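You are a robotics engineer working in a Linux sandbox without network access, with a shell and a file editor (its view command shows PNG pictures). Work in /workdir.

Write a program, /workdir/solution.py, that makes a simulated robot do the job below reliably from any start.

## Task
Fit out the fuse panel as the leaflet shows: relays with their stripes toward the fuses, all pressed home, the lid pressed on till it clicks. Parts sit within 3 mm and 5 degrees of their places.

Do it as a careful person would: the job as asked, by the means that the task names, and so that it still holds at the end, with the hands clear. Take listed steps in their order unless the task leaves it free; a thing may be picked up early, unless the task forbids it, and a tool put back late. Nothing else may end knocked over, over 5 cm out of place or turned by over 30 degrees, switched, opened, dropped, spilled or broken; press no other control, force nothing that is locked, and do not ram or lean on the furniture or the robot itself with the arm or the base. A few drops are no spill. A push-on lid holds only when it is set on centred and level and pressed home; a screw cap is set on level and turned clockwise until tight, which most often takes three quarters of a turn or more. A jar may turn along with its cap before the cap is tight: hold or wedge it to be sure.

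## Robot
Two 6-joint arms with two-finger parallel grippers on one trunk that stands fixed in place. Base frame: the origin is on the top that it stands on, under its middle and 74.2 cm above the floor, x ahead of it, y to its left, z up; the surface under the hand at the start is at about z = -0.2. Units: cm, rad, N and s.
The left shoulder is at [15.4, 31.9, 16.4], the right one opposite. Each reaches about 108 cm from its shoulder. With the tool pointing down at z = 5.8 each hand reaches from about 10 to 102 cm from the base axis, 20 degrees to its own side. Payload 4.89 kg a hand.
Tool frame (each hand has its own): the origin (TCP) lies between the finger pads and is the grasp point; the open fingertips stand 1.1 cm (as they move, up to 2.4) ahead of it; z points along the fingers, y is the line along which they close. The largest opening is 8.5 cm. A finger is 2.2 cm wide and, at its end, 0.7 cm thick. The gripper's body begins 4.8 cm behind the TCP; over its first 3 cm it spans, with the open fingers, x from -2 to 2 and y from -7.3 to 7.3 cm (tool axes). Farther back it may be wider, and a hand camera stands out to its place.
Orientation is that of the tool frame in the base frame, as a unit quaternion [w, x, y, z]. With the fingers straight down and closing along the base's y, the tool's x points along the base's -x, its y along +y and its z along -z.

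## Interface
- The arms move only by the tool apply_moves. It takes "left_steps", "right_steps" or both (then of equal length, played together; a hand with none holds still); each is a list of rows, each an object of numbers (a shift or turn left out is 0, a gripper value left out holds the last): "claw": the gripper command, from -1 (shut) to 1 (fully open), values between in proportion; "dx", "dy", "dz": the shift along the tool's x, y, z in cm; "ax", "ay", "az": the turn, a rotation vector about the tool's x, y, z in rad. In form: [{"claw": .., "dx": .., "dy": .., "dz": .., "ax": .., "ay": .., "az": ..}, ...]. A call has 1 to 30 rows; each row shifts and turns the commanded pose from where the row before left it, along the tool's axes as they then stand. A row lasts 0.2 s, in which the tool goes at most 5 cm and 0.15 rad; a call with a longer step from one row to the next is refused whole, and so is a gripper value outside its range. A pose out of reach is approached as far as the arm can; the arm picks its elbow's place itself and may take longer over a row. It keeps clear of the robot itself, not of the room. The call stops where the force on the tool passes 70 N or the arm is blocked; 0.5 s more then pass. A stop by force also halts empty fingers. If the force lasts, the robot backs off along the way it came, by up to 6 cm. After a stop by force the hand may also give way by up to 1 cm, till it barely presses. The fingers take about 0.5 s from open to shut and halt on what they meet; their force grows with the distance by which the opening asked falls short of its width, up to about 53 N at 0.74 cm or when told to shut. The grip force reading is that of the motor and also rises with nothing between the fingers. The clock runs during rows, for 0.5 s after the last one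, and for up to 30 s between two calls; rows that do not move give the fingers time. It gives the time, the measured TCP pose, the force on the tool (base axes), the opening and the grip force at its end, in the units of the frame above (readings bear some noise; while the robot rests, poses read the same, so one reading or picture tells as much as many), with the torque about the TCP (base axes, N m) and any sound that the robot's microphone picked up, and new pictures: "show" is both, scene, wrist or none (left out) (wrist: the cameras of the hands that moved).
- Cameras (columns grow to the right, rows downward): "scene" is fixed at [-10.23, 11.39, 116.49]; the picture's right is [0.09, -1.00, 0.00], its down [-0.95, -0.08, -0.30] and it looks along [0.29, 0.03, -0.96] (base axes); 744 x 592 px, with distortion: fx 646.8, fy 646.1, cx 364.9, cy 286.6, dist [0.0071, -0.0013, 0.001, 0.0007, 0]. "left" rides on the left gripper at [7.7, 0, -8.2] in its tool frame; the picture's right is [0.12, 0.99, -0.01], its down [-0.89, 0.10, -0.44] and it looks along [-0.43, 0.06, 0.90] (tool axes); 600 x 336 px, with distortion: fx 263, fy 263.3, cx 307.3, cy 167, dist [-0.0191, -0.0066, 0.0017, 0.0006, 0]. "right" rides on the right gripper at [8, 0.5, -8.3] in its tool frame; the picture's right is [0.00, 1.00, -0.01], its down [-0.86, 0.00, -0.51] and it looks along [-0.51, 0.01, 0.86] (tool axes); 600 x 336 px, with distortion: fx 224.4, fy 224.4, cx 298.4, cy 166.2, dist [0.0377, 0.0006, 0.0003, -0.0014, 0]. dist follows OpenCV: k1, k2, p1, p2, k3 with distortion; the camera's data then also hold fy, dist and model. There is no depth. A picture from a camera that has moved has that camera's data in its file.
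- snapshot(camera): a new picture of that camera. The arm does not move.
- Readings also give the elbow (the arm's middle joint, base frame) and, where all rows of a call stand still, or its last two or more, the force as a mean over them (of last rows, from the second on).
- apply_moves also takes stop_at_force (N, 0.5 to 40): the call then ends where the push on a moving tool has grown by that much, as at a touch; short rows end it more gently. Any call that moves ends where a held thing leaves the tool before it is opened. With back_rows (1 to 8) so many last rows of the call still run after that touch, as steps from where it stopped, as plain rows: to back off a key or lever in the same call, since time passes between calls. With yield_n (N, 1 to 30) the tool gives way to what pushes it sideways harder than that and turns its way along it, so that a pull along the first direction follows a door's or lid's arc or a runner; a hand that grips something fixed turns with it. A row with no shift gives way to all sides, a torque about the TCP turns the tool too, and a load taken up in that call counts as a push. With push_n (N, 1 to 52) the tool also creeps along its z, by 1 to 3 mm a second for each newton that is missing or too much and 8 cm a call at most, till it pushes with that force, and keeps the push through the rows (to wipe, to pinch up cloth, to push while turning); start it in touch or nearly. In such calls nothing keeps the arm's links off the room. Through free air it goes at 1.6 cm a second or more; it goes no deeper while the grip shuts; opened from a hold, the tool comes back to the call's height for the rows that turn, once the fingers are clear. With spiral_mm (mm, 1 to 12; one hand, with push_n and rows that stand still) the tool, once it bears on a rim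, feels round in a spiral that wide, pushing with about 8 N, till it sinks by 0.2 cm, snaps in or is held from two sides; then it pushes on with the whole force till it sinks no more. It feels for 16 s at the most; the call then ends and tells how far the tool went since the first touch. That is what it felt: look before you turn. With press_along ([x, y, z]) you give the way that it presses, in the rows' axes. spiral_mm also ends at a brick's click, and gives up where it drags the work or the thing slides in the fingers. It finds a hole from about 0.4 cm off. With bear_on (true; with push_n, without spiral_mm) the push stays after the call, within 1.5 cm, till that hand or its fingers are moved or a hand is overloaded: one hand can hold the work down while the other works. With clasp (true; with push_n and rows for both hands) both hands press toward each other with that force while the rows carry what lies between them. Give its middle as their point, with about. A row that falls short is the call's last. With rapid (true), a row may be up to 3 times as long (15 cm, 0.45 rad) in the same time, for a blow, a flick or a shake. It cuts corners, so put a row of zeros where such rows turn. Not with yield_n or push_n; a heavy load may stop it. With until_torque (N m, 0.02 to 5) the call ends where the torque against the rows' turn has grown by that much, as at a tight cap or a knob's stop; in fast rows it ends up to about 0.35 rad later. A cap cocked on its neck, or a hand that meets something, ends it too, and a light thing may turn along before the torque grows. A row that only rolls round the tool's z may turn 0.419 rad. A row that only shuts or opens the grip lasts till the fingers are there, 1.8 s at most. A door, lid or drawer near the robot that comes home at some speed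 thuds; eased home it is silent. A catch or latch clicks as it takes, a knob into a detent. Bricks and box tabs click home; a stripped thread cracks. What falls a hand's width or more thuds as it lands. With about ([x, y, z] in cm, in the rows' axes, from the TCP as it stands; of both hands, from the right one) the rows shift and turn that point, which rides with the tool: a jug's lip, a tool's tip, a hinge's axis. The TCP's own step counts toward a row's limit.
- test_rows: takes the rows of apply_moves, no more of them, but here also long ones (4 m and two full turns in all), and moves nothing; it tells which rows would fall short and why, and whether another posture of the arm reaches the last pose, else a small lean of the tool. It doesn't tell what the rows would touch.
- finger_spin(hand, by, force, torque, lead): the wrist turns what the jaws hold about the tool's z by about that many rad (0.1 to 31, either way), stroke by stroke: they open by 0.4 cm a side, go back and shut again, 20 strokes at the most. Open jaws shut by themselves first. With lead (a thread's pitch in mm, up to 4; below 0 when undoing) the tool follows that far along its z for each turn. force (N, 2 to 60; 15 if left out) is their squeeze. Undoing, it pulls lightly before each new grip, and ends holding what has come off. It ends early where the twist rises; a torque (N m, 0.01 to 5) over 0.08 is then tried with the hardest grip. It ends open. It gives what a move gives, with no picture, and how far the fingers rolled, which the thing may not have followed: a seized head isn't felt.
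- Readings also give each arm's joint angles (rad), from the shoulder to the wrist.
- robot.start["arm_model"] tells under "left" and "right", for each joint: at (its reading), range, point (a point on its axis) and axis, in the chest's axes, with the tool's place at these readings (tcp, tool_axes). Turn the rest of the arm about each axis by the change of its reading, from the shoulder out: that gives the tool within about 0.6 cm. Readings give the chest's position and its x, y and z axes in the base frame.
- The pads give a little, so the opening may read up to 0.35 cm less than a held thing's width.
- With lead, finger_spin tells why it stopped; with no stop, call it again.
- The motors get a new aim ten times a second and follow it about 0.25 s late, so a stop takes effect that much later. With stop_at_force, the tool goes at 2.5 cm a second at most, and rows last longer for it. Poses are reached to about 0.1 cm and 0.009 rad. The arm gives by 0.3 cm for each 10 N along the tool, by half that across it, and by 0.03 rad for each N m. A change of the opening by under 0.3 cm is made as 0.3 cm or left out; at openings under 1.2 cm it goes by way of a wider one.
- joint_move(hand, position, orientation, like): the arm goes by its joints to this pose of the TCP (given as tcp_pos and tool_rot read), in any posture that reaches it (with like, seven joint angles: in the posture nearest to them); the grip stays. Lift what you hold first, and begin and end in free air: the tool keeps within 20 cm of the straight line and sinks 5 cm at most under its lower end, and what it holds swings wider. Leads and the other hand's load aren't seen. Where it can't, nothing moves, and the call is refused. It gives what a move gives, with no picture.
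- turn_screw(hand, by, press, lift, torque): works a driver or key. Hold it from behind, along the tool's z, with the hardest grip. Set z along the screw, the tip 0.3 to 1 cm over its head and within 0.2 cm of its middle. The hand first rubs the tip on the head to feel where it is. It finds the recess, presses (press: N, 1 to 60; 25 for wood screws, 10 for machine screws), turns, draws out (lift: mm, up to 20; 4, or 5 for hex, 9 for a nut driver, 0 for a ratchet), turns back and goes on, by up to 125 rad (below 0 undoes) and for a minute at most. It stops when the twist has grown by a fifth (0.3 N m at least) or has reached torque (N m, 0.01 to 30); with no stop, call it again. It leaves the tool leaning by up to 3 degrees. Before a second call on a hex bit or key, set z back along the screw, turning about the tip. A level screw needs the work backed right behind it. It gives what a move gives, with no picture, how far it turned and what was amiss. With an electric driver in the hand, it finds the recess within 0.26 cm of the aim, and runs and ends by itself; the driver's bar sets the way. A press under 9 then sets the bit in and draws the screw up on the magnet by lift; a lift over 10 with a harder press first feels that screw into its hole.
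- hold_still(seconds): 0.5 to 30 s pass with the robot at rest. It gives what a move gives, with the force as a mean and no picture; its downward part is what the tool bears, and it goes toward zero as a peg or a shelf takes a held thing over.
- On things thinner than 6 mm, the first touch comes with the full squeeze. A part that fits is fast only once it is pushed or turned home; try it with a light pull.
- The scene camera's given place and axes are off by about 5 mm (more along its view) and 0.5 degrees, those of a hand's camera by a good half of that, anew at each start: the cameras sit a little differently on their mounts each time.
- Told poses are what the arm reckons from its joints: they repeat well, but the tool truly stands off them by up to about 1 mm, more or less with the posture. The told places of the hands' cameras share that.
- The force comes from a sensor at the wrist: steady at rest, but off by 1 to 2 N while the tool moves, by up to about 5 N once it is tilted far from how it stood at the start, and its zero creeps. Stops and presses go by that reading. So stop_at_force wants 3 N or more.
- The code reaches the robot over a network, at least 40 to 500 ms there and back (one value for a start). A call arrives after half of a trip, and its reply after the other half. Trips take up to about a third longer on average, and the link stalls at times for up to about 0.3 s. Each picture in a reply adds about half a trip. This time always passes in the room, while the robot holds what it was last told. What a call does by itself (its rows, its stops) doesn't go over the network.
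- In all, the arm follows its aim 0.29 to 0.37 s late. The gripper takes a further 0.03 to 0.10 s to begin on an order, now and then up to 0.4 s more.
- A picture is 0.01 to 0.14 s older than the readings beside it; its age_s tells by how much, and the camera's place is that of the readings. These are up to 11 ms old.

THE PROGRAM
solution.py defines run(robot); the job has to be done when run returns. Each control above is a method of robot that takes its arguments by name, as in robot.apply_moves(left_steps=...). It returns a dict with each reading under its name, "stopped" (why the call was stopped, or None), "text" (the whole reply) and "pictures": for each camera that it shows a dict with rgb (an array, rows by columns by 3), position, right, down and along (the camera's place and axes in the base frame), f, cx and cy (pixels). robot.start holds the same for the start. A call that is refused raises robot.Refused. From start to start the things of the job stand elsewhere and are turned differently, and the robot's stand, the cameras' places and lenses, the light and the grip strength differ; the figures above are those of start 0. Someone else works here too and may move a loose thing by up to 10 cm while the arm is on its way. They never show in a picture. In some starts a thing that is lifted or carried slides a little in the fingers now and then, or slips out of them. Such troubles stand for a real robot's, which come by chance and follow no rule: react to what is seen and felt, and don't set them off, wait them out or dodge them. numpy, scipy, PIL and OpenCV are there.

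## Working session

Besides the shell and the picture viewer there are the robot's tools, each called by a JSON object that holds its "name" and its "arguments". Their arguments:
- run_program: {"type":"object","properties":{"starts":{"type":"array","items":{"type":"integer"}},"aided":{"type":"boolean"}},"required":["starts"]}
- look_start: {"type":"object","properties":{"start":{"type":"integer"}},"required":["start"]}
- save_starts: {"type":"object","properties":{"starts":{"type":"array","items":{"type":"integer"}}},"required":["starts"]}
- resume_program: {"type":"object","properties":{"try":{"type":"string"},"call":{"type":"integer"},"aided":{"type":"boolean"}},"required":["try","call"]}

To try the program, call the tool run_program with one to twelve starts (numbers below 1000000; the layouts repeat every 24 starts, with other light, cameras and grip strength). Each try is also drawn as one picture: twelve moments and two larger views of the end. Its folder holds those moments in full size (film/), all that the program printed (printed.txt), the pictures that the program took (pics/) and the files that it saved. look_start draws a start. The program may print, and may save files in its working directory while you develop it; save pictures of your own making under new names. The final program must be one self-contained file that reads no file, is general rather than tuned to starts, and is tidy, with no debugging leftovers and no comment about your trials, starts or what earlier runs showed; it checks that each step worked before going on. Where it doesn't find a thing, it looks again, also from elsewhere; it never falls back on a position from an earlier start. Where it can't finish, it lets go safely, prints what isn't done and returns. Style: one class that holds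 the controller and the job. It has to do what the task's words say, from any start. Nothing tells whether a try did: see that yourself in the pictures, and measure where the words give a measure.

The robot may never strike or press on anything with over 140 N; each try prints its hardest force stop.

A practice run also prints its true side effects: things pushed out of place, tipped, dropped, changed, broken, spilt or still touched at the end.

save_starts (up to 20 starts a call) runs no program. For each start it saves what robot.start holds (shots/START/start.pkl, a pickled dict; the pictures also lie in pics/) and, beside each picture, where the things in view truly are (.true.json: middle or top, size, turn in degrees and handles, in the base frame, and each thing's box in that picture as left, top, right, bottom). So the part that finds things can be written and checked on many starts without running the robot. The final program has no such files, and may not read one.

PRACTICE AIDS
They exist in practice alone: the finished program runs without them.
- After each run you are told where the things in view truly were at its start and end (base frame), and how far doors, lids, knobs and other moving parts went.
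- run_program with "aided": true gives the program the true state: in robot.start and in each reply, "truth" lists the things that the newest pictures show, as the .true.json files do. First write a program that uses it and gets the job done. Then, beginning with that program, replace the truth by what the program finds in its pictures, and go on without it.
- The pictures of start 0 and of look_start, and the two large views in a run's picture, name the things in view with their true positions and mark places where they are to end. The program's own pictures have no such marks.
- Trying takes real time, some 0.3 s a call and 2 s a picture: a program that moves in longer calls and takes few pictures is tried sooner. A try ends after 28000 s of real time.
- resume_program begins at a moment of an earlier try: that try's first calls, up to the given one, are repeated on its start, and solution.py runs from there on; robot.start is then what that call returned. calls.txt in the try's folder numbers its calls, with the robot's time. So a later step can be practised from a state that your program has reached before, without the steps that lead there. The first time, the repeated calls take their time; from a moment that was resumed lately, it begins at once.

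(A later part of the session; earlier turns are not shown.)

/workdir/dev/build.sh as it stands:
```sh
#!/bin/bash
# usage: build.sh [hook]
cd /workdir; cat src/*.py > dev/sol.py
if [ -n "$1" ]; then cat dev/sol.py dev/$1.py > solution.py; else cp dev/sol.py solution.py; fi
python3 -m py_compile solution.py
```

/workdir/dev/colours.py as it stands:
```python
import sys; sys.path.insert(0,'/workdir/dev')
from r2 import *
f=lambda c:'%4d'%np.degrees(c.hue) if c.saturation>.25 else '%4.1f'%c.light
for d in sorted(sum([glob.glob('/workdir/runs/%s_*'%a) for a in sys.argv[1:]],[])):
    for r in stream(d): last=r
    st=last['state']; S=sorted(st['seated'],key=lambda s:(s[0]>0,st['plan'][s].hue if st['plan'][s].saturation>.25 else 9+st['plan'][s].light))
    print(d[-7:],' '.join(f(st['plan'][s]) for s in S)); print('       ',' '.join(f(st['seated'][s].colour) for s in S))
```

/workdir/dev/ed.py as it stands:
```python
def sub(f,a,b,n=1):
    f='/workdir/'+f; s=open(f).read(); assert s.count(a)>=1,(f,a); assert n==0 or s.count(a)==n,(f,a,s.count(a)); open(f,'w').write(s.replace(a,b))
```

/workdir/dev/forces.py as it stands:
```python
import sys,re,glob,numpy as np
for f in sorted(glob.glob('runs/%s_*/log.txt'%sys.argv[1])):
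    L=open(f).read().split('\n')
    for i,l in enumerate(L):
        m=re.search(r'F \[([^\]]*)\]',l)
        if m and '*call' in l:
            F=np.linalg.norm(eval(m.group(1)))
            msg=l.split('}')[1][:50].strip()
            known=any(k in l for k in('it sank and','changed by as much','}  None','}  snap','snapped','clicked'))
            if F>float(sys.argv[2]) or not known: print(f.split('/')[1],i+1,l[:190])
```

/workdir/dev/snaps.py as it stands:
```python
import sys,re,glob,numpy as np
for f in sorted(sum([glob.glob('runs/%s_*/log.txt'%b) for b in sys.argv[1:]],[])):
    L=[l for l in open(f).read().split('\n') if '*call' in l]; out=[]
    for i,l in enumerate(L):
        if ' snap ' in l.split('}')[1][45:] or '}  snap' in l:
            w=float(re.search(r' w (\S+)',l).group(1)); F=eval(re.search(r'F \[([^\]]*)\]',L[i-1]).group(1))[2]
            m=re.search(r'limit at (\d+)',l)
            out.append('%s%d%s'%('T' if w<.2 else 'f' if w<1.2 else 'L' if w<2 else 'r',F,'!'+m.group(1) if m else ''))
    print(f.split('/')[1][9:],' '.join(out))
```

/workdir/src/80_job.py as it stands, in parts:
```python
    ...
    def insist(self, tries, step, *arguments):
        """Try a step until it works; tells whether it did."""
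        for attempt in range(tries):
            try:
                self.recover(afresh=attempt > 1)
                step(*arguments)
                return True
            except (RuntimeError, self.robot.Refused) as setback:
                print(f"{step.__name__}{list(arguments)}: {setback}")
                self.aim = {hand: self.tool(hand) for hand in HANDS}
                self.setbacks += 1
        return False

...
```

```bash
cd /workdir; python dev/snaps.py 037; python dev/forces.py 037 60 | grep -v snap | cut -c1-200; python dev/colours.py 037 | cut -c1-250; for s in 126 132 139 142; do grep -B4 -A2 'jaws did not' runs/037_start$s/log.txt | grep 'pick_up \|note_parts' | cut -c11-150; done
```

```text
121 r0 r17 f31 r22 r19 f23 f18 f20 f19 f19 f17 f20 f21 f31 f19 f37
126 r42 r32 r22 r24 r40 f0 f1 f22 f14 f1 f1 f13 f22 f11 f1 L42
130 r23 r21 r12 r22 r26 f36 f35 f34 f36 f24 L34 f35 f35 f34 f34 L41
132 r19 r21 r0 r20 r34 f11 f12 f0 f13 f0 f15 f11 f0 f1 f0 L2
134 r35 r30 r21 r22 r25 f25 L21 L19 f23 f20 f20 f20 f21 f18 f17 L9
135 f34 r17 L0 r18 r18 f25 f22 f34 f27 f27 f34 f24 f25 f25 f24 L27
137 r33 r34 r41 r31 r34 f31 f24 f24 f24 f29 f25 f26 f25 f31 f26 L18
139 r23 r25 r33 r22 r20 f40 f36!70 f32 f33 f36!70 f20 f36 f32 f35 f34 L40
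140 L34 r36 r41 r38 L28 f19 f22 f0 f19 f15 f21 f19 f19 f14 f19 L38
141 r11 r19 r22 r0 r19 f-2 f0 f1 f15 f0 f0 f0 f0 f-1 f21 L30
142 r36 r32 r26 r34 r23 f20 f36 f21 f24 L21 f37 f27 f26 f28 f34 L16
143 r39 r35 r35 r34 r33 f20 f20 f23 f23 f23 f21 f24 f21 f21 f21 L20
037_start121 69  417  378    *call 189 left {} the held thing left the tool; the commanded pose is now the  None [31.98, -10.26, 8.36] F [0.1, -0.1, 0.8] w 1.2 []
037_start140 177  831  721   *call 423 right {} the held thing left the tool; the commanded pose is now the  None [20.68, 35.75, 9.31] F [0.8, -0.9, -0.2] w 0.0 []
tart121  -94  0.2  0.2  0.5  0.6 -137 -137    5   22   23   49   49  134  134  135
        -102  0.3  0.3  0.7  0.8 -131 -131    8   25   23   52   52  145  144  144
tart126  -97  0.2  0.3  0.5  0.6 -143 -143   -2   16   17   44   44  124  125  126
         -99  0.2  0.2  0.5  0.6 -134 -139    2   18   19   48   48  126  137  126
tart130  -97  0.2  0.2  0.5  0.5 -140 -140    4   23   24   49   49  136  136  137
        -106  0.4  0.4  0.8  0.9 -136 -133    0   21   19   52   49  134  140  135
tart132  -94  0.2  0.2  0.5  0.5 -137 -136    6   21   23   48   48  135  135  137
         -97  0.1  0.2  0.5  0.5 -131 -131    8   24   23   52   51  143  145  144
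tart134 -100  0.2  0.2  0.5  0.6 -143 -143   -4   14   14   43   43  125  125  127
        -107  0.3  0.3  0.5  0.6 -132 -131    8   23   23   51   50  144  142  142
tart135  -90  0.2  0.2  0.6  0.6 -136 -135   10   27   27   51   51  138  139  139
        -100  0.1  0.3  0.6  0.6 -130 -130   12   29   30   55   57  147  145  146
tart137  -95  0.2  0.2  0.5  0.5 -136 -135    7   23   24   49   49  138  138  139
        -100  0.2  0.4  0.7  0.8 -130 -131    8   25   24   52   51  144  146  144
tart139 -100  0.2  0.2  0.5  0.5 -144 -144   -8   10   10   40   40  123  124  125
        -106  0.3  0.3  0.7  0.7 -140 -139   -6   11    8   43   45  127  126  124
tart140  -99  0.2  0.3  0.6  0.6 -145 -143   -5   13   14   43   43  123  123  126
        -105  0.2  0.2  0.5  0.5 -134 -133    5   22   23   50   52  139  138  140
tart141  -94  0.2  0.2  0.5  0.6 -136 -136    8   23   23   49   49  136  136  137
         -99  0.1  0.2  0.5  0.6 -132 -134    7   23   23   50   52  141  139  142
tart142  -98  0.2  0.2  0.5  0.5 -139 -138    1   18   18   46   47  132  133  134
        -106  0.3  0.2  0.6  0.6 -137 -135    0   19   20   48   48  137  138  137
tart143  -99  0.2  0.2  0.5  0.5 -141 -141   -4   13   13   43   43  127  127  128
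        -108  0.2  0.2  0.5  0.4 -141 -144  -11    3    7   43   42  125  124  124
 note_parts pics[117, 118] [ 38.16 -17.62  -0.39] 8 -> [fuse[ 38.1 -17.6  -0.4] q0.82 h19]
 pick_up fuse[ 38.1 -17.6  -0.4] q0.82 h19 right c2.1 o4.6 call 509 pic 119
  !! pick_up the jaws did not close on the fuse call 516 pic 120
 note_parts pics[120, 121] [ 38.14 -17.59  -0.42] 8 -> []
 note_parts pics[89, 90] [41.53  1.79 -0.52] 8 -> [fuse[41.4  1.8 -0.5] q0.77 h52]
 pick_up fuse[41.4  1.8 -0.5] q0.77 h52 right c1.7 o4.5 call 363 pic 91
  !! pick_up the jaws did not close on the fuse call 370 pic 92
 note_parts pics[92, 93] [ 9.55 18.07 -0.52] 8 -> [fuse[ 9.5 18.  -0.5] q0.84 h51, fuse[16.4 16.  -0.5] q0.84 h24]
 note_parts pics[75, 76] [40.5   7.27 -0.02] 8 -> [fuse[40.5  7.3 -0. ] q0.82 h125]
 pick_up fuse[40.5  7.3 -0. ] q0.82 h125 right c1.7 o4.5 call 317 pic 77
  !! pick_up the jaws did not close on the fuse call 324 pic 78
 note_parts pics[78, 79] [42.49 -2.25  0.12] 8 -> [fuse[41.8 -1.1 -0. ] q0.87 h124, fuse[45.1  4.2 -0. ] q0.86 h125]
 note_parts pics[101, 102] [ 7.59 30.07 -0.33] 8 -> [fuse[ 7.5 29.9  0.5] q0.82 h49]
 pick_up fuse[ 7.5 29.9  0.5] q0.82 h49 right c9.9 o5.1 call 463 pic 103
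  !! pick_up the jaws did not close on the fuse call 471 pic 104
 note_parts pics[104, 105] [39.55 23.26 -0.33] 8 -> [fuse[38.9 15.4 -0.3] q0.76 h136, fuse[39.6 23.3 -0.3] q0.83 h48, fuse[32.5 23.9 -0.3] q
```

```bash
cd /workdir && dev/build.sh && python - <<'E'
import ast,re,collections
s=open('solution.py').read(); t=ast.parse(s)
words=collections.Counter(re.findall(r'[A-Za-z_]\w*',s))
print('once-only defs:',[n.name for n in ast.walk(t) if isinstance(n,ast.FunctionDef) and words[n.name]<2])
print('once-only consts:',[x.id for n in t.body if isinstance(n,ast.Assign) for x in ast.walk(n.targets[0]) if isinstance(x,ast.Name) and words[x.id]<2])
for f in ast.walk(t):
    if isinstance(f,ast.FunctionDef):
        st={x.id for x in ast.walk(f) if isinstance(x,ast.Name) and isinstance(x.ctx,ast.Store)}|{a.arg for a in f.args.args}
        ld={x.id for x in ast.walk(f) if isinstance(x,ast.Name) and isinstance(x.ctx,ast.Load)}
        if st-ld-{'_'}: print(f.name,st-ld-{'_'})
print([ (i+1,l.strip()[:90]) for i,l in enumerate(s.split('\n')) if re.search(r'\bopen\(|truth|pickle|imwrite|\bprint\(|sleep|trial|TODO',l)])
print(len(s.split('\n')),'lines; longest',max(map(len,s.split('\n'))),'classes',[n.name for n in t.body if isinstance(n,ast.ClassDef)])
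E
cat src/05_math.py src/45_leaflet.py; tail -5 solution.py
```

```text
once-only defs: ['run', '__init__']
once-only consts: []
[(688, 'trials = best + self.random.normal(size=(count, len(best))) * spread'), (689, 'trials[0] = best'), (690, 'elite = trials[np.argsort(-score(trials))[:count // 12]]'), (1690, 'print(f"{step.__name__}{list(arguments)}: {setback}")'), (1727, 'print("Not done: " + "; ".join(missing) if missing else "The panel is fitted out and its l')]
1732 lines; longest 153 classes ['FusePanelFitter']


def unit(v):
    v = np.asarray(v, float)
    return v / (norm(v, axis=-1, keepdims=True) + 1e-12)


def dot(a, b):
    return np.sum(a * b, axis=-1)


def ramp(value, low, high):
    return np.clip((value - low) / (high - low), 0, 1)


def grid(*axes):
    """All combinations of the given values, one in each row."""
    return np.stack(np.meshgrid(*axes, indexing="ij"), -1).reshape(-1, len(axes)).astype(float)


def shift(offset):
    offset = np.asarray(offset, float)
    pose = np.tile(np.eye(4), offset.shape[:-1] + (1, 1))
    pose[..., :3, 3] = offset
    return pose


def turn(vector):
    vector = np.asarray(vector, float)
    pose = shift(np.zeros_like(vector))
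    pose[..., :3, :3] = Rotation.from_rotvec(vector.reshape(-1, 3)).as_matrix().reshape(vector.shape + (3,))
    return pose


def spin(axis, angle):
    return turn(np.multiply.outer(angle, axis))


def frame(origin, z, y):
    """The pose with this z axis whose y axis is nearest to the one given."""
    origin, z, y = np.broadcast_arrays(origin, unit(z), y)
    x = unit(np.cross(y, z))
    pose = shift(origin)
    pose[..., :3, :3] = np.stack([x, np.cross(z, x), z], -1)
    return pose


def carry(pose, points):
    """Points (k x 3) of a frame, seen from outside it."""
    return np.asarray(points) @ np.swapaxes(pose[..., :3, :3], -1, -2) + pose[..., None, :3, 3]


def step_between(a, b):
    """The shift and the rotation vector that lead from pose a to pose b, in the axes of a."""
    step = inv(a) @ b
    return step[:3, 3], Rotation.from_matrix(step[:3, :3]).as_rotvec()


def box(pose, middle, size):
    return pose @ shift(middle), np.asarray(size, float) / 2


def box_distance(points, boxes):
    """The signed distance of each point from the nearest box."""
    nearest = np.full(points.shape[:-1], np.inf)
    for pose, half in boxes:
        beyond = np.abs((points - pose[:3, 3]) @ pose[:3, :3]) - half
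        nearest = np.minimum(nearest, norm(np.maximum(beyond, 0), axis=-1) + np.minimum(beyond.max(-1), 0))
    return nearest


def ball_gap(a, b):
    """The least gap between two sets of balls (x, y, z, radius)."""
    p, q = a[..., :3], b[..., :3]
    squared = dot(p, p)[..., :, None] + dot(q, q)[..., None, :] - 2 * p @ np.swapaxes(q, -1, -2)
    return (np.sqrt(np.maximum(squared, 0)) - a[..., :, None, 3] - b[..., None, :, 3]).min((-1, -2))


def carry_balls(pose, balls):
    centres = carry(pose, balls[:, :3])
    return np.concatenate([centres, np.broadcast_to(balls[:, 3:], centres.shape[:-1] + (1,))], -1)


CUBE_TURNS = turn(Rotation.create_group("O").as_rotvec())

    # ------------------------------------------------------------------ the leaflet

    def sheet(self, rows):
        """Leaflet poses from rows of x, y, z, turn, width, slope and lean."""
        return self.upright(rows) @ spin(X, rows[..., 5]) @ spin(Z, rows[..., 6])

    def drawing_score(self, view, drawings, margin):
        """A score for leaflet rows: how much darker the drawings are than the paper just round them."""
        ring = np.array([(a, b, 0) for edge in (-1, 1) for along in (-0.8, -0.4, 0.4, 0.8) for a, b in ((edge, along), (along, edge))])
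        inner, outer = (np.vstack([carry(shift((u, v, 0)) @ spin(Z, tilt), ring * (wide + grow, high + grow, 0))
                                   for u, v, wide, high, tilt in drawings]) for grow in (-margin, margin))
        light = cv2.GaussianBlur(view.tone[..., 0], (0, 0), 1.5)

        def score(rows):
            ink, paper = (self.sample(light, self.project(view, carry(self.sheet(rows), points * rows[:, 4, None, None])))
                          for points in (inner, outer))
            return np.mean(np.tanh(2 * (paper - ink)) * (ink > 2), 1)
        return score

    def find_leaflet(self, view):
        """The leaflet as a wide picture shows it, or None."""
        rows = grid(np.arange(38, 70, 1.2), np.arange(-35, 35, 1.2), [self.table], np.arange(-2.1, -1, 0.1), [43], [LEAFLET_SLOPE], [0])
        coarse, fine = self.drawing_score(view, DRAWINGS, 0.025), self.drawing_score(view, DRAWINGS, 0.012)
        scores = np.concatenate([coarse(batch) for batch in np.array_split(rows, 20)])
        fits = [self.climb(fine, rows[i], (0.8, 0.8, 0, 0.05, 1.5, 0, 0)) for i in np.argsort(-scores)[:6]]
        row, quality = max(fits, key=lambda fit: fit[1])
        return Item(row=row, pose=self.sheet(row), size=(row[4], LEAFLET_HEIGHT * row[4])) if quality > 0.5 else None

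    def hue(self, hand, rgb):
        """The hue angle and the saturation of colours that this hand's camera saw."""
        red, green, blue = balanced = np.moveaxis(rgb / self.white[hand], -1, 0)
        return np.arctan2(np.sqrt(3) * (green - blue), 2 * red - green - blue), 1 - balanced.min(0) / (balanced.max(0) + 1e-6)

    def read_leaflet(self, view):
        """Note the colour that the leaflet shows in each seat. Its greys give the camera's white balance."""
        row = self.climb(self.drawing_score(view, DRAWINGS[-2:], 0.02), self.leaflet.row, (0.7, 0.7, 0.7, 0.02, 0, 0.01, 0.01))[0]
        row, quality = self.climb(self.drawing_score(view, DRAWINGS[-1:], 0.004), row, (0.2, 0.2, 0.2, 0.01, 0, 0.01, 0.01), 20)
        spots = np.array([(0.302 + 0.0487 * (column - 2), (0.1955, 0.1365, 0.0855)[line], 0) for line, column in SEATS])
        spots[SEATS.index((1, 2))] = (-0.061, 0.176, 0)  # from above, the lid's handle hides this seat
        patches = carry(self.sheet(row), (spots[:, None] + grid(np.linspace(-0.006, 0.006, 7), (-0.002, 0, 0.002), [0])) * row[4])
        if quality < 0.5 or not self.in_sight(view, patches).all():
            raise RuntimeError("the leaflet cannot be read")
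        rgb = view.picture["rgb"].astype(np.float32)
        page = carry(self.sheet(row), grid(np.linspace(-0.2, 0.48, 60), np.linspace(0.02, 0.5, 40), [0]) * row[4])
        greys = self.sample(rgb, self.project(view, page[self.in_sight(view, page)]))
        greys = greys[(greys.max(1) < 245) & (greys.min(1) > 30)]
        self.white[view.hand] = np.median(greys / greys.mean(1, keepdims=True), 0)
        colours = np.median(self.sample(rgb, self.project(view, patches)), 1)
        (hues, saturations), lights = self.hue(view.hand, colours), self.tone(colours)[:, 0]
        lights += 0.35 - np.average(lights, weights=np.exp(-20 * saturations))
        self.plan = {seat: Item(hue=hues[i], saturation=saturations[i], light=lights[i]) for i, seat in enumerate(SEATS)}
        print("Not done: " + "; ".join(missing) if missing else "The panel is fitted out and its lid is on.")


def run(robot):
    FusePanelFitter(robot).work()
```

```bash
cd /workdir && python - <<'E'
import sys; sys.path.insert(0,'dev')
from ed import sub
sub('src/80_job.py','except (RuntimeError, self.robot.Refused) as setback','except (RuntimeError, ValueError, self.robot.Refused) as setback')
sub('src/40_panel.py','trials','samples',0)
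E
dev/build.sh && cp solution.py dev/final_a.py && md5sum solution.py && grep -n -A8 'def climb' solution.py
```

```text
9307c5637ab177af973dfe8f388ec849  solution.py
684:    def climb(self, score, start, spread, rounds=14, count=150):
685-        """Maximise a score over parameter rows by drawing ever closer round the best ones."""
686-        best, spread = np.array(start, float), np.array(spread, float)
687-        for _ in range(rounds):
688-            samples = best + self.random.normal(size=(count, len(best))) * spread
689-            samples[0] = best
690-            elite = samples[np.argsort(-score(samples))[:count // 12]]
691-            spread = 0.45 * spread + 0.45 * np.sqrt(np.mean((elite - best) ** 2, 0))
692-            best = np.average(elite, 0, np.linspace(1, 0.1, len(elite)) ** 2)
```

{"name": "run_program", "arguments": {"starts": [144,145,146,147,148,149,150,151,152,153,154,155]}}

```text
start 144: the program ran to its end; ended at 1605 s after 745 calls; force stops 0; side effects: none; picture: runs/038_start144/film.png
truly, at the start (base frame, cm): blade fuse middle [19.5, 40.2, 0.3], turned -63.0 degrees; blade fuse middle [43.0, 6.1, 0.3], turned -10.0 degrees; blade fuse middle [49.4, 29.4, 0.3], turned 141.0 degrees; blade fuse middle [10.2, 24.3, 0.3], turned 152.0 degrees; blade fuse middle [36.9, 51.4, 0.3], turned 166.0 degrees; blade fuse middle [37.3, 24.3, 2.3], turned 14.0 degrees; blade fuse middle [26.1, 20.8, 0.3], turned -10.0 degrees; blade fuse middle [43.6, 16.3, 0.3], turned 116.0 degrees; blade fuse middle [53.6, 42.6, 0.3], turned 92.0 degrees; blade fuse middle [19.5, 27.6, 0.3], turned 22.0 degrees; cube relay middle [8.8, -25.6, 1.2], turned 131.0 degrees; cube relay middle [18.3, -7.3, 1.2], turned -77.0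 degrees; cube relay middle [45.4, -1.4, 1.2], turned -173.0 degrees; cube relay middle [35.5, -7.9, 1.2], turned -29.0 degrees; cube relay middle [23.6, -34.3, 1.2], turned 140.0 degrees; panel lid middle [35.5, -22.6, 3.2], turned 70.0 degrees
truly, at the end (base frame, cm): blade fuse middle [27.8, 4.1, 4.3], turned -99.0 degrees; blade fuse middle [24.5, 8.5, 4.3], turned 81.0 degrees; blade fuse middle [23.3, 1.0, 4.3], turned 81.0 degrees; blade fuse middle [25.7, 15.9, 4.3], turned 81.0 degrees; blade fuse middle [29.0, 11.6, 4.3], turned -99.0 degrees; blade fuse middle [27.3, 0.4, 4.3], turned -99.0 degrees; blade fuse middle [25.1, 12.2, 4.3], turned 81.0 degrees; blade fuse middle [28.5, 7.9, 4.3], turned 81.0 degrees; blade fuse middle [23.9, 4.8, 4.3], turned 81.0 degrees; blade fuse middle [29.6, 15.3, 4.3], turned -99.0 degrees; cube relay middle [34.2, 14.6, 4.6], turned -100.0 degrees; cube relay middle [32.3, 3.4, 4.7], turned -99.0 degrees; cube relay middle [33.6, 10.8, 4.6], turned -99.0 degrees; cube relay middle [31.8, -0.3, 4.7], turned -99.0 degrees; cube relay middle [32.9, 7.1, 4.7], turned -99.0 degrees; panel lid middle [28.8, 7.8, 5.8], turned 81.0 degrees
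fit_seat[(1, 4)]: the fuse did not go home
The panel is fitted out and its lid is on.

start 145: the program ran to its end; ended at 1657 s after 735 calls; force stops 0; side effects: none; picture: runs/038_start145/film.png
truly, at the start (base frame, cm): blade fuse middle [32.4, 2.2, 0.2], turned 91.0 degrees; blade fuse middle [39.4, 1.6, 0.2], turned 110.0 degrees; blade fuse middle [7.8, -7.1, 0.2], turned 45.0 degrees; blade fuse middle [5.6, 13.8, 0.2], turned 72.0 degrees; blade fuse middle [43.5, 27.4, 0.2], turned -62.0 degrees; blade fuse middle [35.5, 19.9, 0.2], turned 88.0 degrees; blade fuse middle [6.7, 7.1, 0.2], turned -39.0 degrees; blade fuse middle [16.2, -3.2, 0.2], turned 118.0 degrees; blade fuse middle [16.7, 5.1, 0.2], turned 80.0 degrees; blade fuse middle [32.1, 30.9, 0.2], turned -144.0 degrees; cube relay middle [11.7, -15.0, 1.1], turned -53.0 degrees; cube relay middle [38.8, -21.3, 1.1], turned 31.0 degrees; cube relay middle [20.9, -30.0, 1.1], turned 96.0 degrees; cube relay middle [46.4, -2.5, 1.1], turned 92.0 degrees; cube relay middle [45.9, -9.1, 1.1], turned -112.0 degrees; panel lid middle [42.4, -39.3, 2.9], turned 101.0 degrees
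truly, at the end (base frame, cm): blade fuse middle [24.2, -11.8, 3.9], turned 101.0 degrees; blade fuse middle [28.6, -14.5, 3.9], turned -79.0 degrees; blade fuse middle [22.9, -4.9, 3.9], turned 101.0 degrees; blade fuse middle [25.6, -18.6, 3.9], turned -79.0 degrees; blade fuse middle [27.2, -7.6, 3.9], turned 101.0 degrees; blade fuse middle [29.3, -17.9, 3.9], turned 101.0 degrees; blade fuse middle [23.6, -8.3, 3.9], turned 101.0 degrees; blade fuse middle [27.9, -11.0, 3.9], turned 101.0 degrees; blade fuse middle [26.5, -4.1, 3.9], turned -79.0 degrees; blade fuse middle [24.9, -15.1, 3.9], turned -79.0 degrees; cube relay middle [30.6, -3.3, 4.2], turned -79.0 degrees; cube relay middle [32.7, -13.7, 4.2], turned -79.0 degrees; cube relay middle [31.3, -6.7, 4.2], turned -79.0 degrees; cube relay middle [32.0, -10.2, 4.2], turned -79.0 degrees; cube relay middle [33.4, -17.0, 4.2], turned -79.0 degrees; panel lid middle [28.2, -10.9, 5.3], turned 101.0 degrees
fit_seat[(1, 1)]: the hands find no place to meet
fit_seat[(1, 1)]: the jaws did not close on the fuse
The panel is fitted out and its lid is on.

start 146: the program ran to its end; ended at 1464 s after 704 calls; force stops 0; side effects: none; picture: runs/038_start146/film.png
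truly, at the start (base frame, cm): blade fuse middle [39.0, 3.2, -0.4], turned -59.0 degrees; blade fuse middle [42.8, 13.7, -0.4], turned 32.0 degrees; blade fuse middle [45.7, -1.2, -0.4], turned -39.0 degrees; blade fuse middle [14.4, 12.7, -0.4], turned 59.0 degrees; blade fuse middle [46.0, 24.8, -0.4], turned 163.0 degrees; blade fuse middle [17.5, 18.9, -0.4], turned 70.0 degrees; blade fuse middle [19.4, 33.1, -0.4], turned -61.0 degrees; blade fuse middle [41.8, 31.4, -0.4], turned -74.0 degrees; blade fuse middle [41.0, 21.2, -0.4], turned 176.0 degrees; blade fuse middle [11.5, -5.7, -0.4], turned 24.0 degrees; cube relay middle [13.7, -19.1, 0.6], turned -112.0 degrees; cube relay middle [21.6, -11.6, 0.6], turned 6.0 degrees; cube relay middle [12.8, -26.0, 0.6], turned -143.0 degrees; cube relay middle [31.3, -8.7, 0.6], turned 36.0 degrees; cube relay middle [29.5, -26.7, 0.6], turned -80.0 degrees; panel lid middle [45.4, -20.9, 2.5], turned -96.0 degrees
truly, at the end (base frame, cm): blade fuse middle [26.5, 1.1, 3.5], turned 89.0 degrees; blade fuse middle [22.7, 4.9, 3.5], turned -91.0 degrees; blade fuse middle [22.6, -2.5, 3.6], turned 89.0 degrees; blade fuse middle [26.7, 8.5, 3.6], turned 89.0 degrees; blade fuse middle [22.9, 12.2, 3.5], turned -91.0 degrees; blade fuse middle [22.8, 8.5, 3.5], turned -91.0 degrees; blade fuse middle [26.4, -2.5, 3.5], turned 89.0 degrees; blade fuse middle [26.6, 4.8, 3.5], turned -91.0 degrees; blade fuse middle [22.7, 1.2, 3.6], turned 89.0 degrees; blade fuse middle [26.8, 12.1, 3.5], turned -91.0 degrees; cube relay middle [31.0, 1.1, 3.9], turned -91.0 degrees; cube relay middle [31.2, 12.0, 3.9], turned -91.0 degrees; cube relay middle [31.1, 8.3, 3.9], turned -91.0 degrees; cube relay middle [31.0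, 4.7, 3.8], turned -91.0 degrees; cube relay middle [30.8, -2.6, 3.9], turned -91.0 degrees; panel lid middle [27.0, 4.8, 5.0], turned -91.0 degrees
The panel is fitted out and its lid is on.

start 147: the program ran to its end; ended at 1460 s after 652 calls; force stops 0; side effects: none; picture: runs/038_start147/film.png
truly, at the start (base frame, cm): blade fuse middle [8.8, 26.0, -0.4], turned -119.0 degrees; blade fuse middle [22.0, 34.9, -0.4], turned -15.0 degrees; blade fuse middle [18.3, 10.7, -0.4], turned -102.0 degrees; blade fuse middle [49.2, 35.3, -0.4], turned -85.0 degrees; blade fuse middle [24.8, 25.5, -0.4], turned 63.0 degrees; blade fuse middle [49.5, 18.8, -0.4], turned 105.0 degrees; blade fuse middle [40.3, 15.1, -0.4], turned -8.0 degrees; blade fuse middle [42.1, 41.6, -0.4], turned -38.0 degrees; blade fuse middle [41.9, 8.2, -0.4], turned 17.0 degrees; blade fuse middle [49.3, 6.7, -0.4], turned -116.0 degrees; cube relay middle [10.4, -28.1, 0.5], turned 62.0 degrees; cube relay middle [28.6, -8.6, 0.5], turned -32.0 degrees; cube relay middle [47.4, -7.0, 0.5], turned -126.0 degrees; cube relay middle [45.8, 0.0, 0.5], turned 136.0 degrees; cube relay middle [26.9, -14.1, 0.5], turned 143.0 degrees; panel lid middle [42.2, -24.0, 2.3], turned -78.0 degrees
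truly, at the end (base frame, cm): blade fuse middle [28.9, 3.2, 3.3], turned 87.0 degrees; blade fuse middle [25.4, 7.0, 3.3], turned 87.0 degrees; blade fuse middle [25.8, 14.1, 3.3], turned 87.0 degrees; blade fuse middle [29.3, 10.4, 3.3], turned 87.0 degrees; blade fuse middle [25.0, -0.1, 3.4], turned 87.0 degrees; blade fuse middle [28.7, -0.3, 3.3], turned 87.0 degrees; blade fuse middle [25.6, 10.6, 3.4], turned 87.0 degrees; blade fuse middle [29.1, 6.9, 3.3], turned 87.0 degrees; blade fuse middle [25.2, 3.5, 3.4], turned -93.0 degrees; blade fuse middle [29.5, 13.9, 3.3], turned -93.0 degrees; cube relay middle [33.2, 3.0, 3.7], turned -93.0 degrees; cube relay middle [33.9, 13.7, 3.6], turned -94.0 degrees; cube relay middle [33.6, 10.1, 3.7], turned -94.0 degrees; cube relay middle [33.4, 6.6, 3.6], turned -94.0 degrees; cube relay middle [33.0, -0.5, 3.7], turned -93.0 degrees; panel lid middle [29.5, 6.8, 4.8], turned -93.0 degrees
fit_seat[(0, 2)]: the relay is no longer where it was
The panel is fitted out and its lid is on.

start 148: the program ran to its end; ended at 1211 s after 592 calls; force stops 0; side effects: none; picture: runs/038_start148/film.png
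truly, at the start (base frame, cm): blade fuse middle [6.1, 16.9, -0.1], turned 159.0 degrees; blade fuse middle [15.9, 14.3, -0.1], turned 8.0 degrees; blade fuse middle [46.1, 20.1, -0.1], turned 84.0 degrees; blade fuse middle [38.3, -18.3, -0.1], turned 149.0 degrees; blade fuse middle [34.3, 38.2, -0.1], turned 108.0 degrees; blade fuse middle [41.6, 13.9, -0.1], turned 151.0 degrees; blade fuse middle [11.8, -8.7, -0.1], turned 98.0 degrees; blade fuse middle [40.9, 0.5, -0.1], turned 173.0 degrees; blade fuse middle [47.8, 0.6, -0.1], turned 10.0 degrees; blade fuse middle [12.2, 21.2, -0.1], turned 99.0 degrees; cube relay middle [36.9, -39.6, 0.8], turned -103.0 degrees; cube relay middle [25.2, -18.3, 0.8], turned -73.0 degrees; cube relay middle [49.9, -22.5, 0.8], turned 130.0 degrees; cube relay middle [42.4, -8.5, 0.8], turned -40.0 degrees; panel lid middle [52.7, -41.6, 2.7], turned 40.0 degrees; fuse panel leaflet middle [64.2, 12.0, 12.8], turned -80.0 degrees
truly, at the end (base frame, cm): blade fuse middle [28.9, -8.5, 3.7], turned 99.0 degrees; blade fuse middle [24.6, -5.5, 3.8], turned 99.0 degrees; blade fuse middle [27.8, -1.5, 3.8], turned 99.0 degrees; blade fuse middle [23.5, 1.6, 3.7], turned 99.0 degrees; blade fuse middle [25.7, -12.6, 3.8], turned 99.0 degrees; blade fuse middle [24.1, -2.0, 3.7], turned 99.0 degrees; blade fuse middle [29.4, -12.1, 3.7], turned 99.0 degrees; blade fuse middle [28.3, -4.9, 3.7], turned -81.0 degrees; blade fuse middle [27.3, 2.2, 3.8], turned 99.0 degrees; blade fuse middle [25.2, -9.1, 3.7], turned 99.0 degrees; cube relay middle [33.1, -7.9, 4.0], turned -82.0 degrees; cube relay middle [31.5, 2.8, 4.0], turned -81.0 degrees; cube relay middle [32.1, -0.8, 4.0], turned -81.0 degrees; cube relay middle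 [33.7, -11.4, 4.0], turned -82.0 degrees; cube relay middle [32.6, -4.4, 4.0], turned -81.0 degrees; panel lid middle [28.7, -4.9, 5.2], turned 99.0 degrees
The panel is fitted out and its lid is on.

start 149: the program ran to its end; ended at 1383 s after 660 calls; force stops 0; side effects: none; picture: runs/038_start149/film.png
truly, at the start (base frame, cm): blade fuse middle [24.7, 44.2, -0.4], turned -23.0 degrees; blade fuse middle [45.0, -2.3, -0.4], turned -141.0 degrees; blade fuse middle [30.5, 46.8, -0.4], turned 44.0 degrees; blade fuse middle [21.2, 31.2, -0.4], turned 39.0 degrees; blade fuse middle [51.3, 16.3, -0.4], turned -82.0 degrees; blade fuse middle [44.3, 20.8, -0.4], turned 149.0 degrees; blade fuse middle [21.3, 13.0, -0.4], turned 177.0 degrees; blade fuse middle [28.1, 17.1, -0.4], turned 1.0 degrees; blade fuse middle [43.7, 12.8, -0.4], turned 13.0 degrees; blade fuse middle [50.1, 30.6, -0.4], turned 14.0 degrees; cube relay middle [12.7, -0.7, 0.5], turned -27.0 degrees; cube relay middle [16.8, -12.9, 0.5], turned -155.0 degrees; cube relay middle [27.8, -44.6, 0.5], turned -95.0 degrees; cube relay middle [18.8, -6.5, 0.5], turned 30.0 degrees; cube relay middle [38.6, -32.0, 0.5], turned -73.0 degrees; panel lid middle [51.6, -31.2, 2.5], turned 91.0 degrees
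truly, at the end (base frame, cm): blade fuse middle [30.7, -3.1, 3.5], turned -89.0 degrees; blade fuse middle [26.7, 0.6, 3.5], turned 91.0 degrees; blade fuse middle [26.8, -7.0, 3.6], turned 91.0 degrees; blade fuse middle [26.6, 8.0, 3.5], turned -89.0 degrees; blade fuse middle [30.6, 4.3, 3.6], turned -89.0 degrees; blade fuse middle [26.7, 4.3, 3.6], turned -89.0 degrees; blade fuse middle [30.8, -6.9, 3.5], turned 91.0 degrees; blade fuse middle [30.7, 0.6, 3.5], turned -89.0 degrees; blade fuse middle [30.5, 8.1, 3.5], turned 91.0 degrees; blade fuse middle [26.8, -3.2, 3.5], turned 91.0 degrees; cube relay middle [35.2, -3.1, 3.9], turned -90.0 degrees; cube relay middle [35.1, 8.1, 3.9], turned -89.0 degrees; cube relay middle [35.1, 4.4, 3.9], turned -89.0 degrees; cube relay middle [35.3, -6.7, 3.9], turned -89.0 degrees; cube relay middle [35.2, 0.8, 3.9], turned -89.0 degrees; panel lid middle [31.0, 0.6, 5.1], turned 91.0 degrees
fit_seat[(2, 1)]: the jaws did not close on the fuse
The panel is fitted out and its lid is on.

start 150: the program ran to its end; ended at 1441 s after 700 calls; force stops 0; side effects: none; picture: runs/038_start150/film.png
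truly, at the start (base frame, cm): blade fuse middle [45.9, 3.5, -0.4], turned 125.0 degrees; blade fuse middle [41.6, 29.2, -0.4], turned 9.0 degrees; blade fuse middle [29.5, 15.9, -0.4], turned -6.0 degrees; blade fuse middle [37.2, 26.1, -0.4], turned -167.0 degrees; blade fuse middle [44.6, 11.6, -0.4], turned -176.0 degrees; blade fuse middle [34.7, 13.3, -0.4], turned 122.0 degrees; blade fuse middle [15.1, 24.7, -0.4], turned -149.0 degrees; blade fuse middle [20.3, 15.6, -0.4], turned -152.0 degrees; blade fuse middle [39.6, 18.4, -0.4], turned 38.0 degrees; cube relay middle [46.5, -9.0, 0.5], turned -34.0 degrees; cube relay middle [37.9, -11.5, 0.5], turned -36.0 degrees; cube relay middle [35.3, -18.7, 0.5], turned 110.0 degrees; panel lid middle [55.9, -26.5, 2.4], turned -157.0 degrees; fuse panel leaflet middle [60.2, 7.3, 12.2], turned -86.0 degrees; relay holder middle [29.1, -28.6, 0.1], turned -85.0 degrees
truly, at the end (base frame, cm): blade fuse middle [26.1, 0.2, 3.5], turned -85.0 degrees; blade fuse middle [30.3, -3.1, 3.5], turned 95.0 degrees; blade fuse middle [25.4, 7.6, 3.5], turned 95.0 degrees; blade fuse middle [29.6, 4.2, 3.5], turned -85.0 degrees; blade fuse middle [26.8, -7.1, 3.5], turned -85.0 degrees; blade fuse middle [30.6, -6.8, 3.5], turned 95.0 degrees; blade fuse middle [25.7, 3.9, 3.4], turned 95.0 degrees; blade fuse middle [30.0, 0.6, 3.4], turned 95.0 degrees; blade fuse middle [26.4, -3.5, 3.5], turned 95.0 degrees; blade fuse middle [29.3, 7.9, 3.6], turned 95.0 degrees; cube relay middle [34.7, -2.7, 3.8], turned -85.0 degrees; cube relay middle [33.7, 8.3, 3.8], turned -85.0 degrees; cube relay middle [34.1, 4.6, 3.8], turned -85.0 degrees; cube relay middle [34.4, 1.0, 3.9], turned -85.0 degrees; cube relay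 middle [35.1, -6.4, 3.8], turned -84.0 degrees; panel lid middle [30.3, 0.6, 5.0], turned -85.0 degrees
The panel is fitted out and its lid is on.

start 151: the program ran to its end; ended at 1300 s after 664 calls; force stops 0; side effects: none; picture: runs/038_start151/film.png
truly, at the start (base frame, cm): blade fuse middle [16.2, 21.0, 0.4], turned 44.0 degrees; blade fuse middle [39.4, 28.2, 0.4], turned -35.0 degrees; blade fuse middle [33.0, 47.6, 0.4], turned -30.0 degrees; blade fuse middle [12.9, 12.4, 0.4], turned -41.0 degrees; blade fuse middle [46.1, 28.2, 0.4], turned -153.0 degrees; blade fuse middle [43.0, -5.2, 0.4], turned 120.0 degrees; blade fuse middle [40.8, 8.7, 0.4], turned 151.0 degrees; blade fuse middle [43.5, 16.0, 0.4], turned -173.0 degrees; cube relay middle [32.3, -12.7, 1.3], turned -36.0 degrees; cube relay middle [4.1, -26.7, 1.3], turned 132.0 degrees; cube relay middle [10.5, -14.3, 1.3], turned 25.0 degrees; cube relay middle [37.0, 1.8, 1.3], turned 4.0 degrees; cube relay middle [25.9, -40.5, 1.3], turned 62.0 degrees; panel lid middle [45.2, -27.7, 3.2], turned 107.0 degrees; fuse panel leaflet middle [60.4, 3.8, 12.3], turned -97.0 degrees
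truly, at the end (base frame, cm): blade fuse middle [19.6, 0.8, 4.2], turned 84.0 degrees; blade fuse middle [22.9, -3.2, 4.2], turned -96.0 degrees; blade fuse middle [18.8, -6.3, 4.1], turned 84.0 degrees; blade fuse middle [20.3, 7.8, 4.2], turned 84.0 degrees; blade fuse middle [23.7, 3.9, 4.1], turned 84.0 degrees; blade fuse middle [22.6, -6.7, 4.2], turned 84.0 degrees; blade fuse middle [19.9, 4.4, 4.2], turned 84.0 degrees; blade fuse middle [23.3, 0.4, 4.2], turned -96.0 degrees; blade fuse middle [19.2, -2.8, 4.1], turned 84.0 degrees; blade fuse middle [24.0, 7.5, 4.2], turned 84.0 degrees; cube relay middle [27.2, -3.6, 4.5], turned -95.0 degrees; cube relay middle [28.3, 7.1, 4.5], turned -96.0 degrees; cube relay middle [27.9, 3.4, 4.5], turned -96.0 degrees; cube relay middle [26.8, -7.1, 4.6], turned -96.0 degrees; cube relay middle [27.6, 0.0, 4.6], turned -96.0 degrees; panel lid middle [23.7, 0.3, 5.6], turned 84.0 degrees
The panel is fitted out and its lid is on.

start 152: the program ran to its end; ended at 1759 s after 798 calls; force stops 0; side effects: none; picture: runs/038_start152/film.png
truly, at the start (base frame, cm): blade fuse middle [46.0, 3.1, -0.3], turned -105.0 degrees; blade fuse middle [17.6, 7.4, -0.3], turned 98.0 degrees; blade fuse middle [43.0, 14.9, -0.3], turned 23.0 degrees; blade fuse middle [19.3, -8.5, -0.3], turned -44.0 degrees; blade fuse middle [15.8, -19.4, -0.3], turned -10.0 degrees; blade fuse middle [23.7, -4.4, 0.7], turned 58.0 degrees; blade fuse middle [41.2, 21.6, -0.3], turned 71.0 degrees; blade fuse middle [39.5, 2.9, -0.3], turned 83.0 degrees; blade fuse middle [21.3, 1.1, -0.3], turned -99.0 degrees; blade fuse middle [42.0, -10.1, -0.3], turned 168.0 degrees; cube relay middle [35.6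, -30.4, 0.7], turned 30.0 degrees; cube relay middle [20.2, -59.8, 0.7], turned 163.0 degrees; cube relay middle [42.1, -22.9, 0.7], turned -52.0 degrees; cube relay middle [42.1, -30.7, 0.7], turned 7.0 degrees; cube relay middle [19.7, -49.4, 0.7], turned -125.0 degrees; panel lid middle [56.9, -47.4, 2.6], turned -37.0 degrees
truly, at the end (base frame, cm): blade fuse middle [26.5, -15.4, 3.8], turned -83.0 degrees; blade fuse middle [30.9, -18.6, 3.8], turned -83.0 degrees; blade fuse middle [25.5, -7.9, 3.7], turned 97.0 degrees; blade fuse middle [27.5, -22.9, 3.7], turned 97.0 degrees; blade fuse middle [30.0, -11.2, 3.7], turned 97.0 degrees; blade fuse middle [26.0, -11.7, 3.7], turned -83.0 degrees; blade fuse middle [31.4, -22.4, 3.7], turned 97.0 degrees; blade fuse middle [30.5, -14.9, 3.8], turned 97.0 degrees; blade fuse middle [29.5, -7.4, 3.7], turned 97.0 degrees; blade fuse middle [27.0, -19.1, 3.7], turned 97.0 degrees; cube relay middle [34.0, -6.8, 4.0], turned -83.0 degrees; cube relay middle [35.5, -18.0, 4.0], turned -82.0 degrees; cube relay middle [34.4, -10.7, 4.1], turned -83.0 degrees; cube relay middle [35.0, -14.3, 4.0], turned -83.0 degrees; cube relay middle [35.9, -21.8, 4.0], turned -83.0 degrees; panel lid middle [30.8, -14.9, 5.3], turned 97.0 degrees
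fit_seat[(1, 4)]: the hand was held up on the way down
fit_seat[(2, 3)]: the fuse slipped out of the fingers
The panel is fitted out and its lid is on.

start 153: the program ran to its end; ended at 1327 s after 671 calls; force stops 0; side effects: none; picture: runs/038_start153/film.png
truly, at the start (base frame, cm): blade fuse middle [12.1, 21.5, 0.4], turned -41.0 degrees; blade fuse middle [44.7, 20.9, 0.4], turned -76.0 degrees; blade fuse middle [37.0, 12.6, 0.4], turned -50.0 degrees; blade fuse middle [20.4, 32.0, 0.4], turned 108.0 degrees; blade fuse middle [54.6, 24.0, 0.4], turned 84.0 degrees; blade fuse middle [33.0, 45.7, 0.4], turned -22.0 degrees; blade fuse middle [43.4, 7.4, 0.4], turned -21.0 degrees; blade fuse middle [52.0, 15.4, 0.4], turned 19.0 degrees; blade fuse middle [52.0, 29.6, 0.4], turned 10.0 degrees; blade fuse middle [15.8, 3.3, 0.4], turned -142.0 degrees; cube relay middle [5.3, -24.2, 1.3], turned 103.0 degrees; cube relay middle [51.5, -5.6, 1.3], turned -132.0 degrees; cube relay middle [35.9, -46.3, 1.3], turned 111.0 degrees; cube relay middle [48.1, 0.0, 1.3], turned -12.0 degrees; cube relay middle [13.8, -14.2, 1.3], turned -171.0 degrees; panel lid middle [45.5, -28.0, 3.1], turned 169.0 degrees
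truly, at the end (base frame, cm): blade fuse middle [30.8, -3.1, 4.1], turned -93.0 degrees; blade fuse middle [27.3, 0.6, 4.1], turned 87.0 degrees; blade fuse middle [27.7, 7.7, 4.1], turned 87.0 degrees; blade fuse middle [26.9, -6.4, 4.1], turned 87.0 degrees; blade fuse middle [31.2, 4.0, 4.1], turned 87.0 degrees; blade fuse middle [27.5, 4.2, 4.1], turned 87.0 degrees; blade fuse middle [30.7, -6.7, 4.1], turned -93.0 degrees; blade fuse middle [31.0, 0.5, 4.1], turned 87.0 degrees; blade fuse middle [27.1, -3.0, 4.1], turned 87.0 degrees; blade fuse middle [31.4, 7.5, 4.1], turned -93.0 degrees; cube relay middle [35.1, -3.3, 4.4], turned -93.0 degrees; cube relay middle [35.7, 7.3, 4.4], turned -93.0 degrees; cube relay middle [35.4, 3.7, 4.5], turned -93.0 degrees; cube relay middle [34.9, -6.9, 4.4], turned -93.0 degrees; cube relay middle [35.3, 0.2, 4.4], turned -94.0 degrees; panel lid middle [31.4, 0.4, 5.6], turned 87.0 degrees
The panel is fitted out and its lid is on.

start 154: the program ran to its end; ended at 1678 s after 691 calls; force stops 0; side effects: none; picture: runs/038_start154/film.png
truly, at the start (base frame, cm): blade fuse middle [30.8, 47.6, 0.3], turned 84.0 degrees; blade fuse middle [37.9, 16.8, 0.3], turned 67.0 degrees; blade fuse middle [42.6, 51.3, 0.3], turned 115.0 degrees; blade fuse middle [44.1, 7.0, 0.3], turned 175.0 degrees; blade fuse middle [37.6, 46.3, 0.3], turned 58.0 degrees; blade fuse middle [43.8, 1.2, 0.3], turned 29.0 degrees; blade fuse middle [43.7, 16.8, 0.3], turned -82.0 degrees; blade fuse middle [19.2, 32.7, 0.3], turned -55.0 degrees; blade fuse middle [28.4, 37.4, 0.3], turned -173.0 degrees; blade fuse middle [7.4, 7.3, 0.3], turned -144.0 degrees; cube relay middle [31.4, -21.5,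 1.2], turned -30.0 degrees; cube relay middle [11.3, -16.5, 1.2], turned -157.0 degrees; cube relay middle [33.3, -14.1, 1.2], turned -21.0 degrees; cube relay middle [10.1, -2.1, 1.2], turned -23.0 degrees; cube relay middle [13.4, 4.8, 1.2], turned -57.0 degrees; panel lid middle [36.9, -38.8, 3.1], turned 175.0 degrees
truly, at the end (base frame, cm): blade fuse middle [28.9, 0.3, 4.2], turned 78.0 degrees; blade fuse middle [25.9, 4.8, 4.2], turned 78.0 degrees; blade fuse middle [30.4, 7.5, 4.2], turned 78.0 degrees; blade fuse middle [24.3, -2.4, 4.2], turned -102.0 degrees; blade fuse middle [27.4, 11.9, 4.2], turned 78.0 degrees; blade fuse middle [26.6, 8.3, 4.2], turned -102.0 degrees; blade fuse middle [28.1, -3.2, 4.1], turned 78.0 degrees; blade fuse middle [29.6, 3.9, 4.1], turned 78.0 degrees; blade fuse middle [31.2, 11.1, 4.2], turned 78.0 degrees; blade fuse middle [25.1, 1.2, 4.1], turned -102.0 degrees; cube relay middle [33.1, -0.6, 4.5], turned -102.0 degrees; cube relay middle [35.4, 10.1, 4.5], turned -102.0 degrees; cube relay middle [34.7, 6.7, 4.5], turned -102.0 degrees; cube relay middle [33.9, 3.0, 4.5], turned -102.0 degrees; cube relay middle [32.4, -4.1, 4.5], turned -103.0 degrees; panel lid middle [30.0, 3.8, 5.7], turned -102.0 degrees
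fit_seat[(0, 4)]: the relay is no longer where it was
The panel is fitted out and its lid is on.

start 155: the program ran to its end; ended at 2062 s after 804 calls; force stops 0; side effects: none; picture: runs/038_start155/film.png
truly, at the start (base frame, cm): blade fuse middle [49.7, 31.8, 0.3], turned -44.0 degrees; blade fuse middle [47.6, 41.6, 0.3], turned 15.0 degrees; blade fuse middle [42.2, 27.4, 0.3], turned 158.0 degrees; blade fuse middle [51.5, 14.2, 0.3], turned -112.0 degrees; blade fuse middle [42.2, -3.1, 0.3], turned -149.0 degrees; blade fuse middle [28.3, 23.1, 0.3], turned -151.0 degrees; blade fuse middle [42.1, 9.1, 0.3], turned 174.0 degrees; blade fuse middle [17.2, 30.7, 0.3], turned 28.0 degrees; blade fuse middle [52.1, 20.7, 0.3], turned -105.0 degrees; blade fuse middle [25.1, 30.0, 0.3], turned -23.0 degrees; cube relay middle [14.9, -16.1, 1.2], turned -115.0 degrees; cube relay middle [18.8, -2.8, 1.2], turned 91.0 degrees; cube relay middle [8.0, -25.1, 1.2], turned 106.0 degrees; cube relay middle [19.3, 7.5, 1.2], turned -40.0 degrees; panel lid middle [44.6, -24.2, 3.1], turned 152.0 degrees; fuse panel leaflet middle [66.5, 11.8, 14.2], turned -98.0 degrees
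truly, at the end (base frame, cm): blade fuse middle [30.4, 4.7, 4.1], turned -95.0 degrees; blade fuse middle [27.0, 8.5, 4.1], turned 85.0 degrees; blade fuse middle [31.0, 11.8, 4.1], turned 85.0 degrees; blade fuse middle [26.4, 1.4, 4.1], turned 85.0 degrees; blade fuse middle [27.6, 15.6, 4.1], turned 85.0 degrees; blade fuse middle [30.1, 1.1, 4.1], turned 85.0 degrees; blade fuse middle [27.3, 12.0, 4.2], turned 85.0 degrees; blade fuse middle [30.7, 8.2, 4.1], turned 85.0 degrees; blade fuse middle [26.7, 5.0, 4.1], turned -95.0 degrees; blade fuse middle [31.3, 15.2, 4.2], turned 85.0 degrees; cube relay middle [34.7, 4.3, 4.4], turned -95.0 degrees; cube relay middle [35.5, 14.9, 4.4], turned -95.0 degrees; cube relay middle [35.3, 11.3, 4.4], turned -95.0 degrees; cube relay middle [34.4, 0.7, 4.4], turned -94.0 degrees; cube relay middle [35.0, 7.8, 4.5], turned -95.0 degrees; panel lid middle [31.1, 8.2, 5.6], turned 86.0 degrees
fit_seat[(0, 4)]: the relay slipped out of the fingers
fit_seat[(1, 1)]: the jaws did not close on the fuse
fit_seat[(1, 2)]: the hands find no place to meet
fit_lid[]: the lid slipped out of the fingers
The panel is fitted out and its lid is on.
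```

```bash
cd /workdir && md5sum solution.py dev/final_a.py && wc -l solution.py && ls -d runs/038* && ls runs/038_start144* | head -30
```

```text
9307c5637ab177af973dfe8f388ec849  solution.py
9307c5637ab177af973dfe8f388ec849  dev/final_a.py
1731 solution.py
runs/038_start144
runs/038_start145
runs/038_start146
runs/038_start147
runs/038_start148
runs/038_start149
runs/038_start150
runs/038_start151
runs/038_start152
runs/038_start153
runs/038_start154
runs/038_start155
calls.txt
film
film.png
pics
printed.txt
solution.py
```

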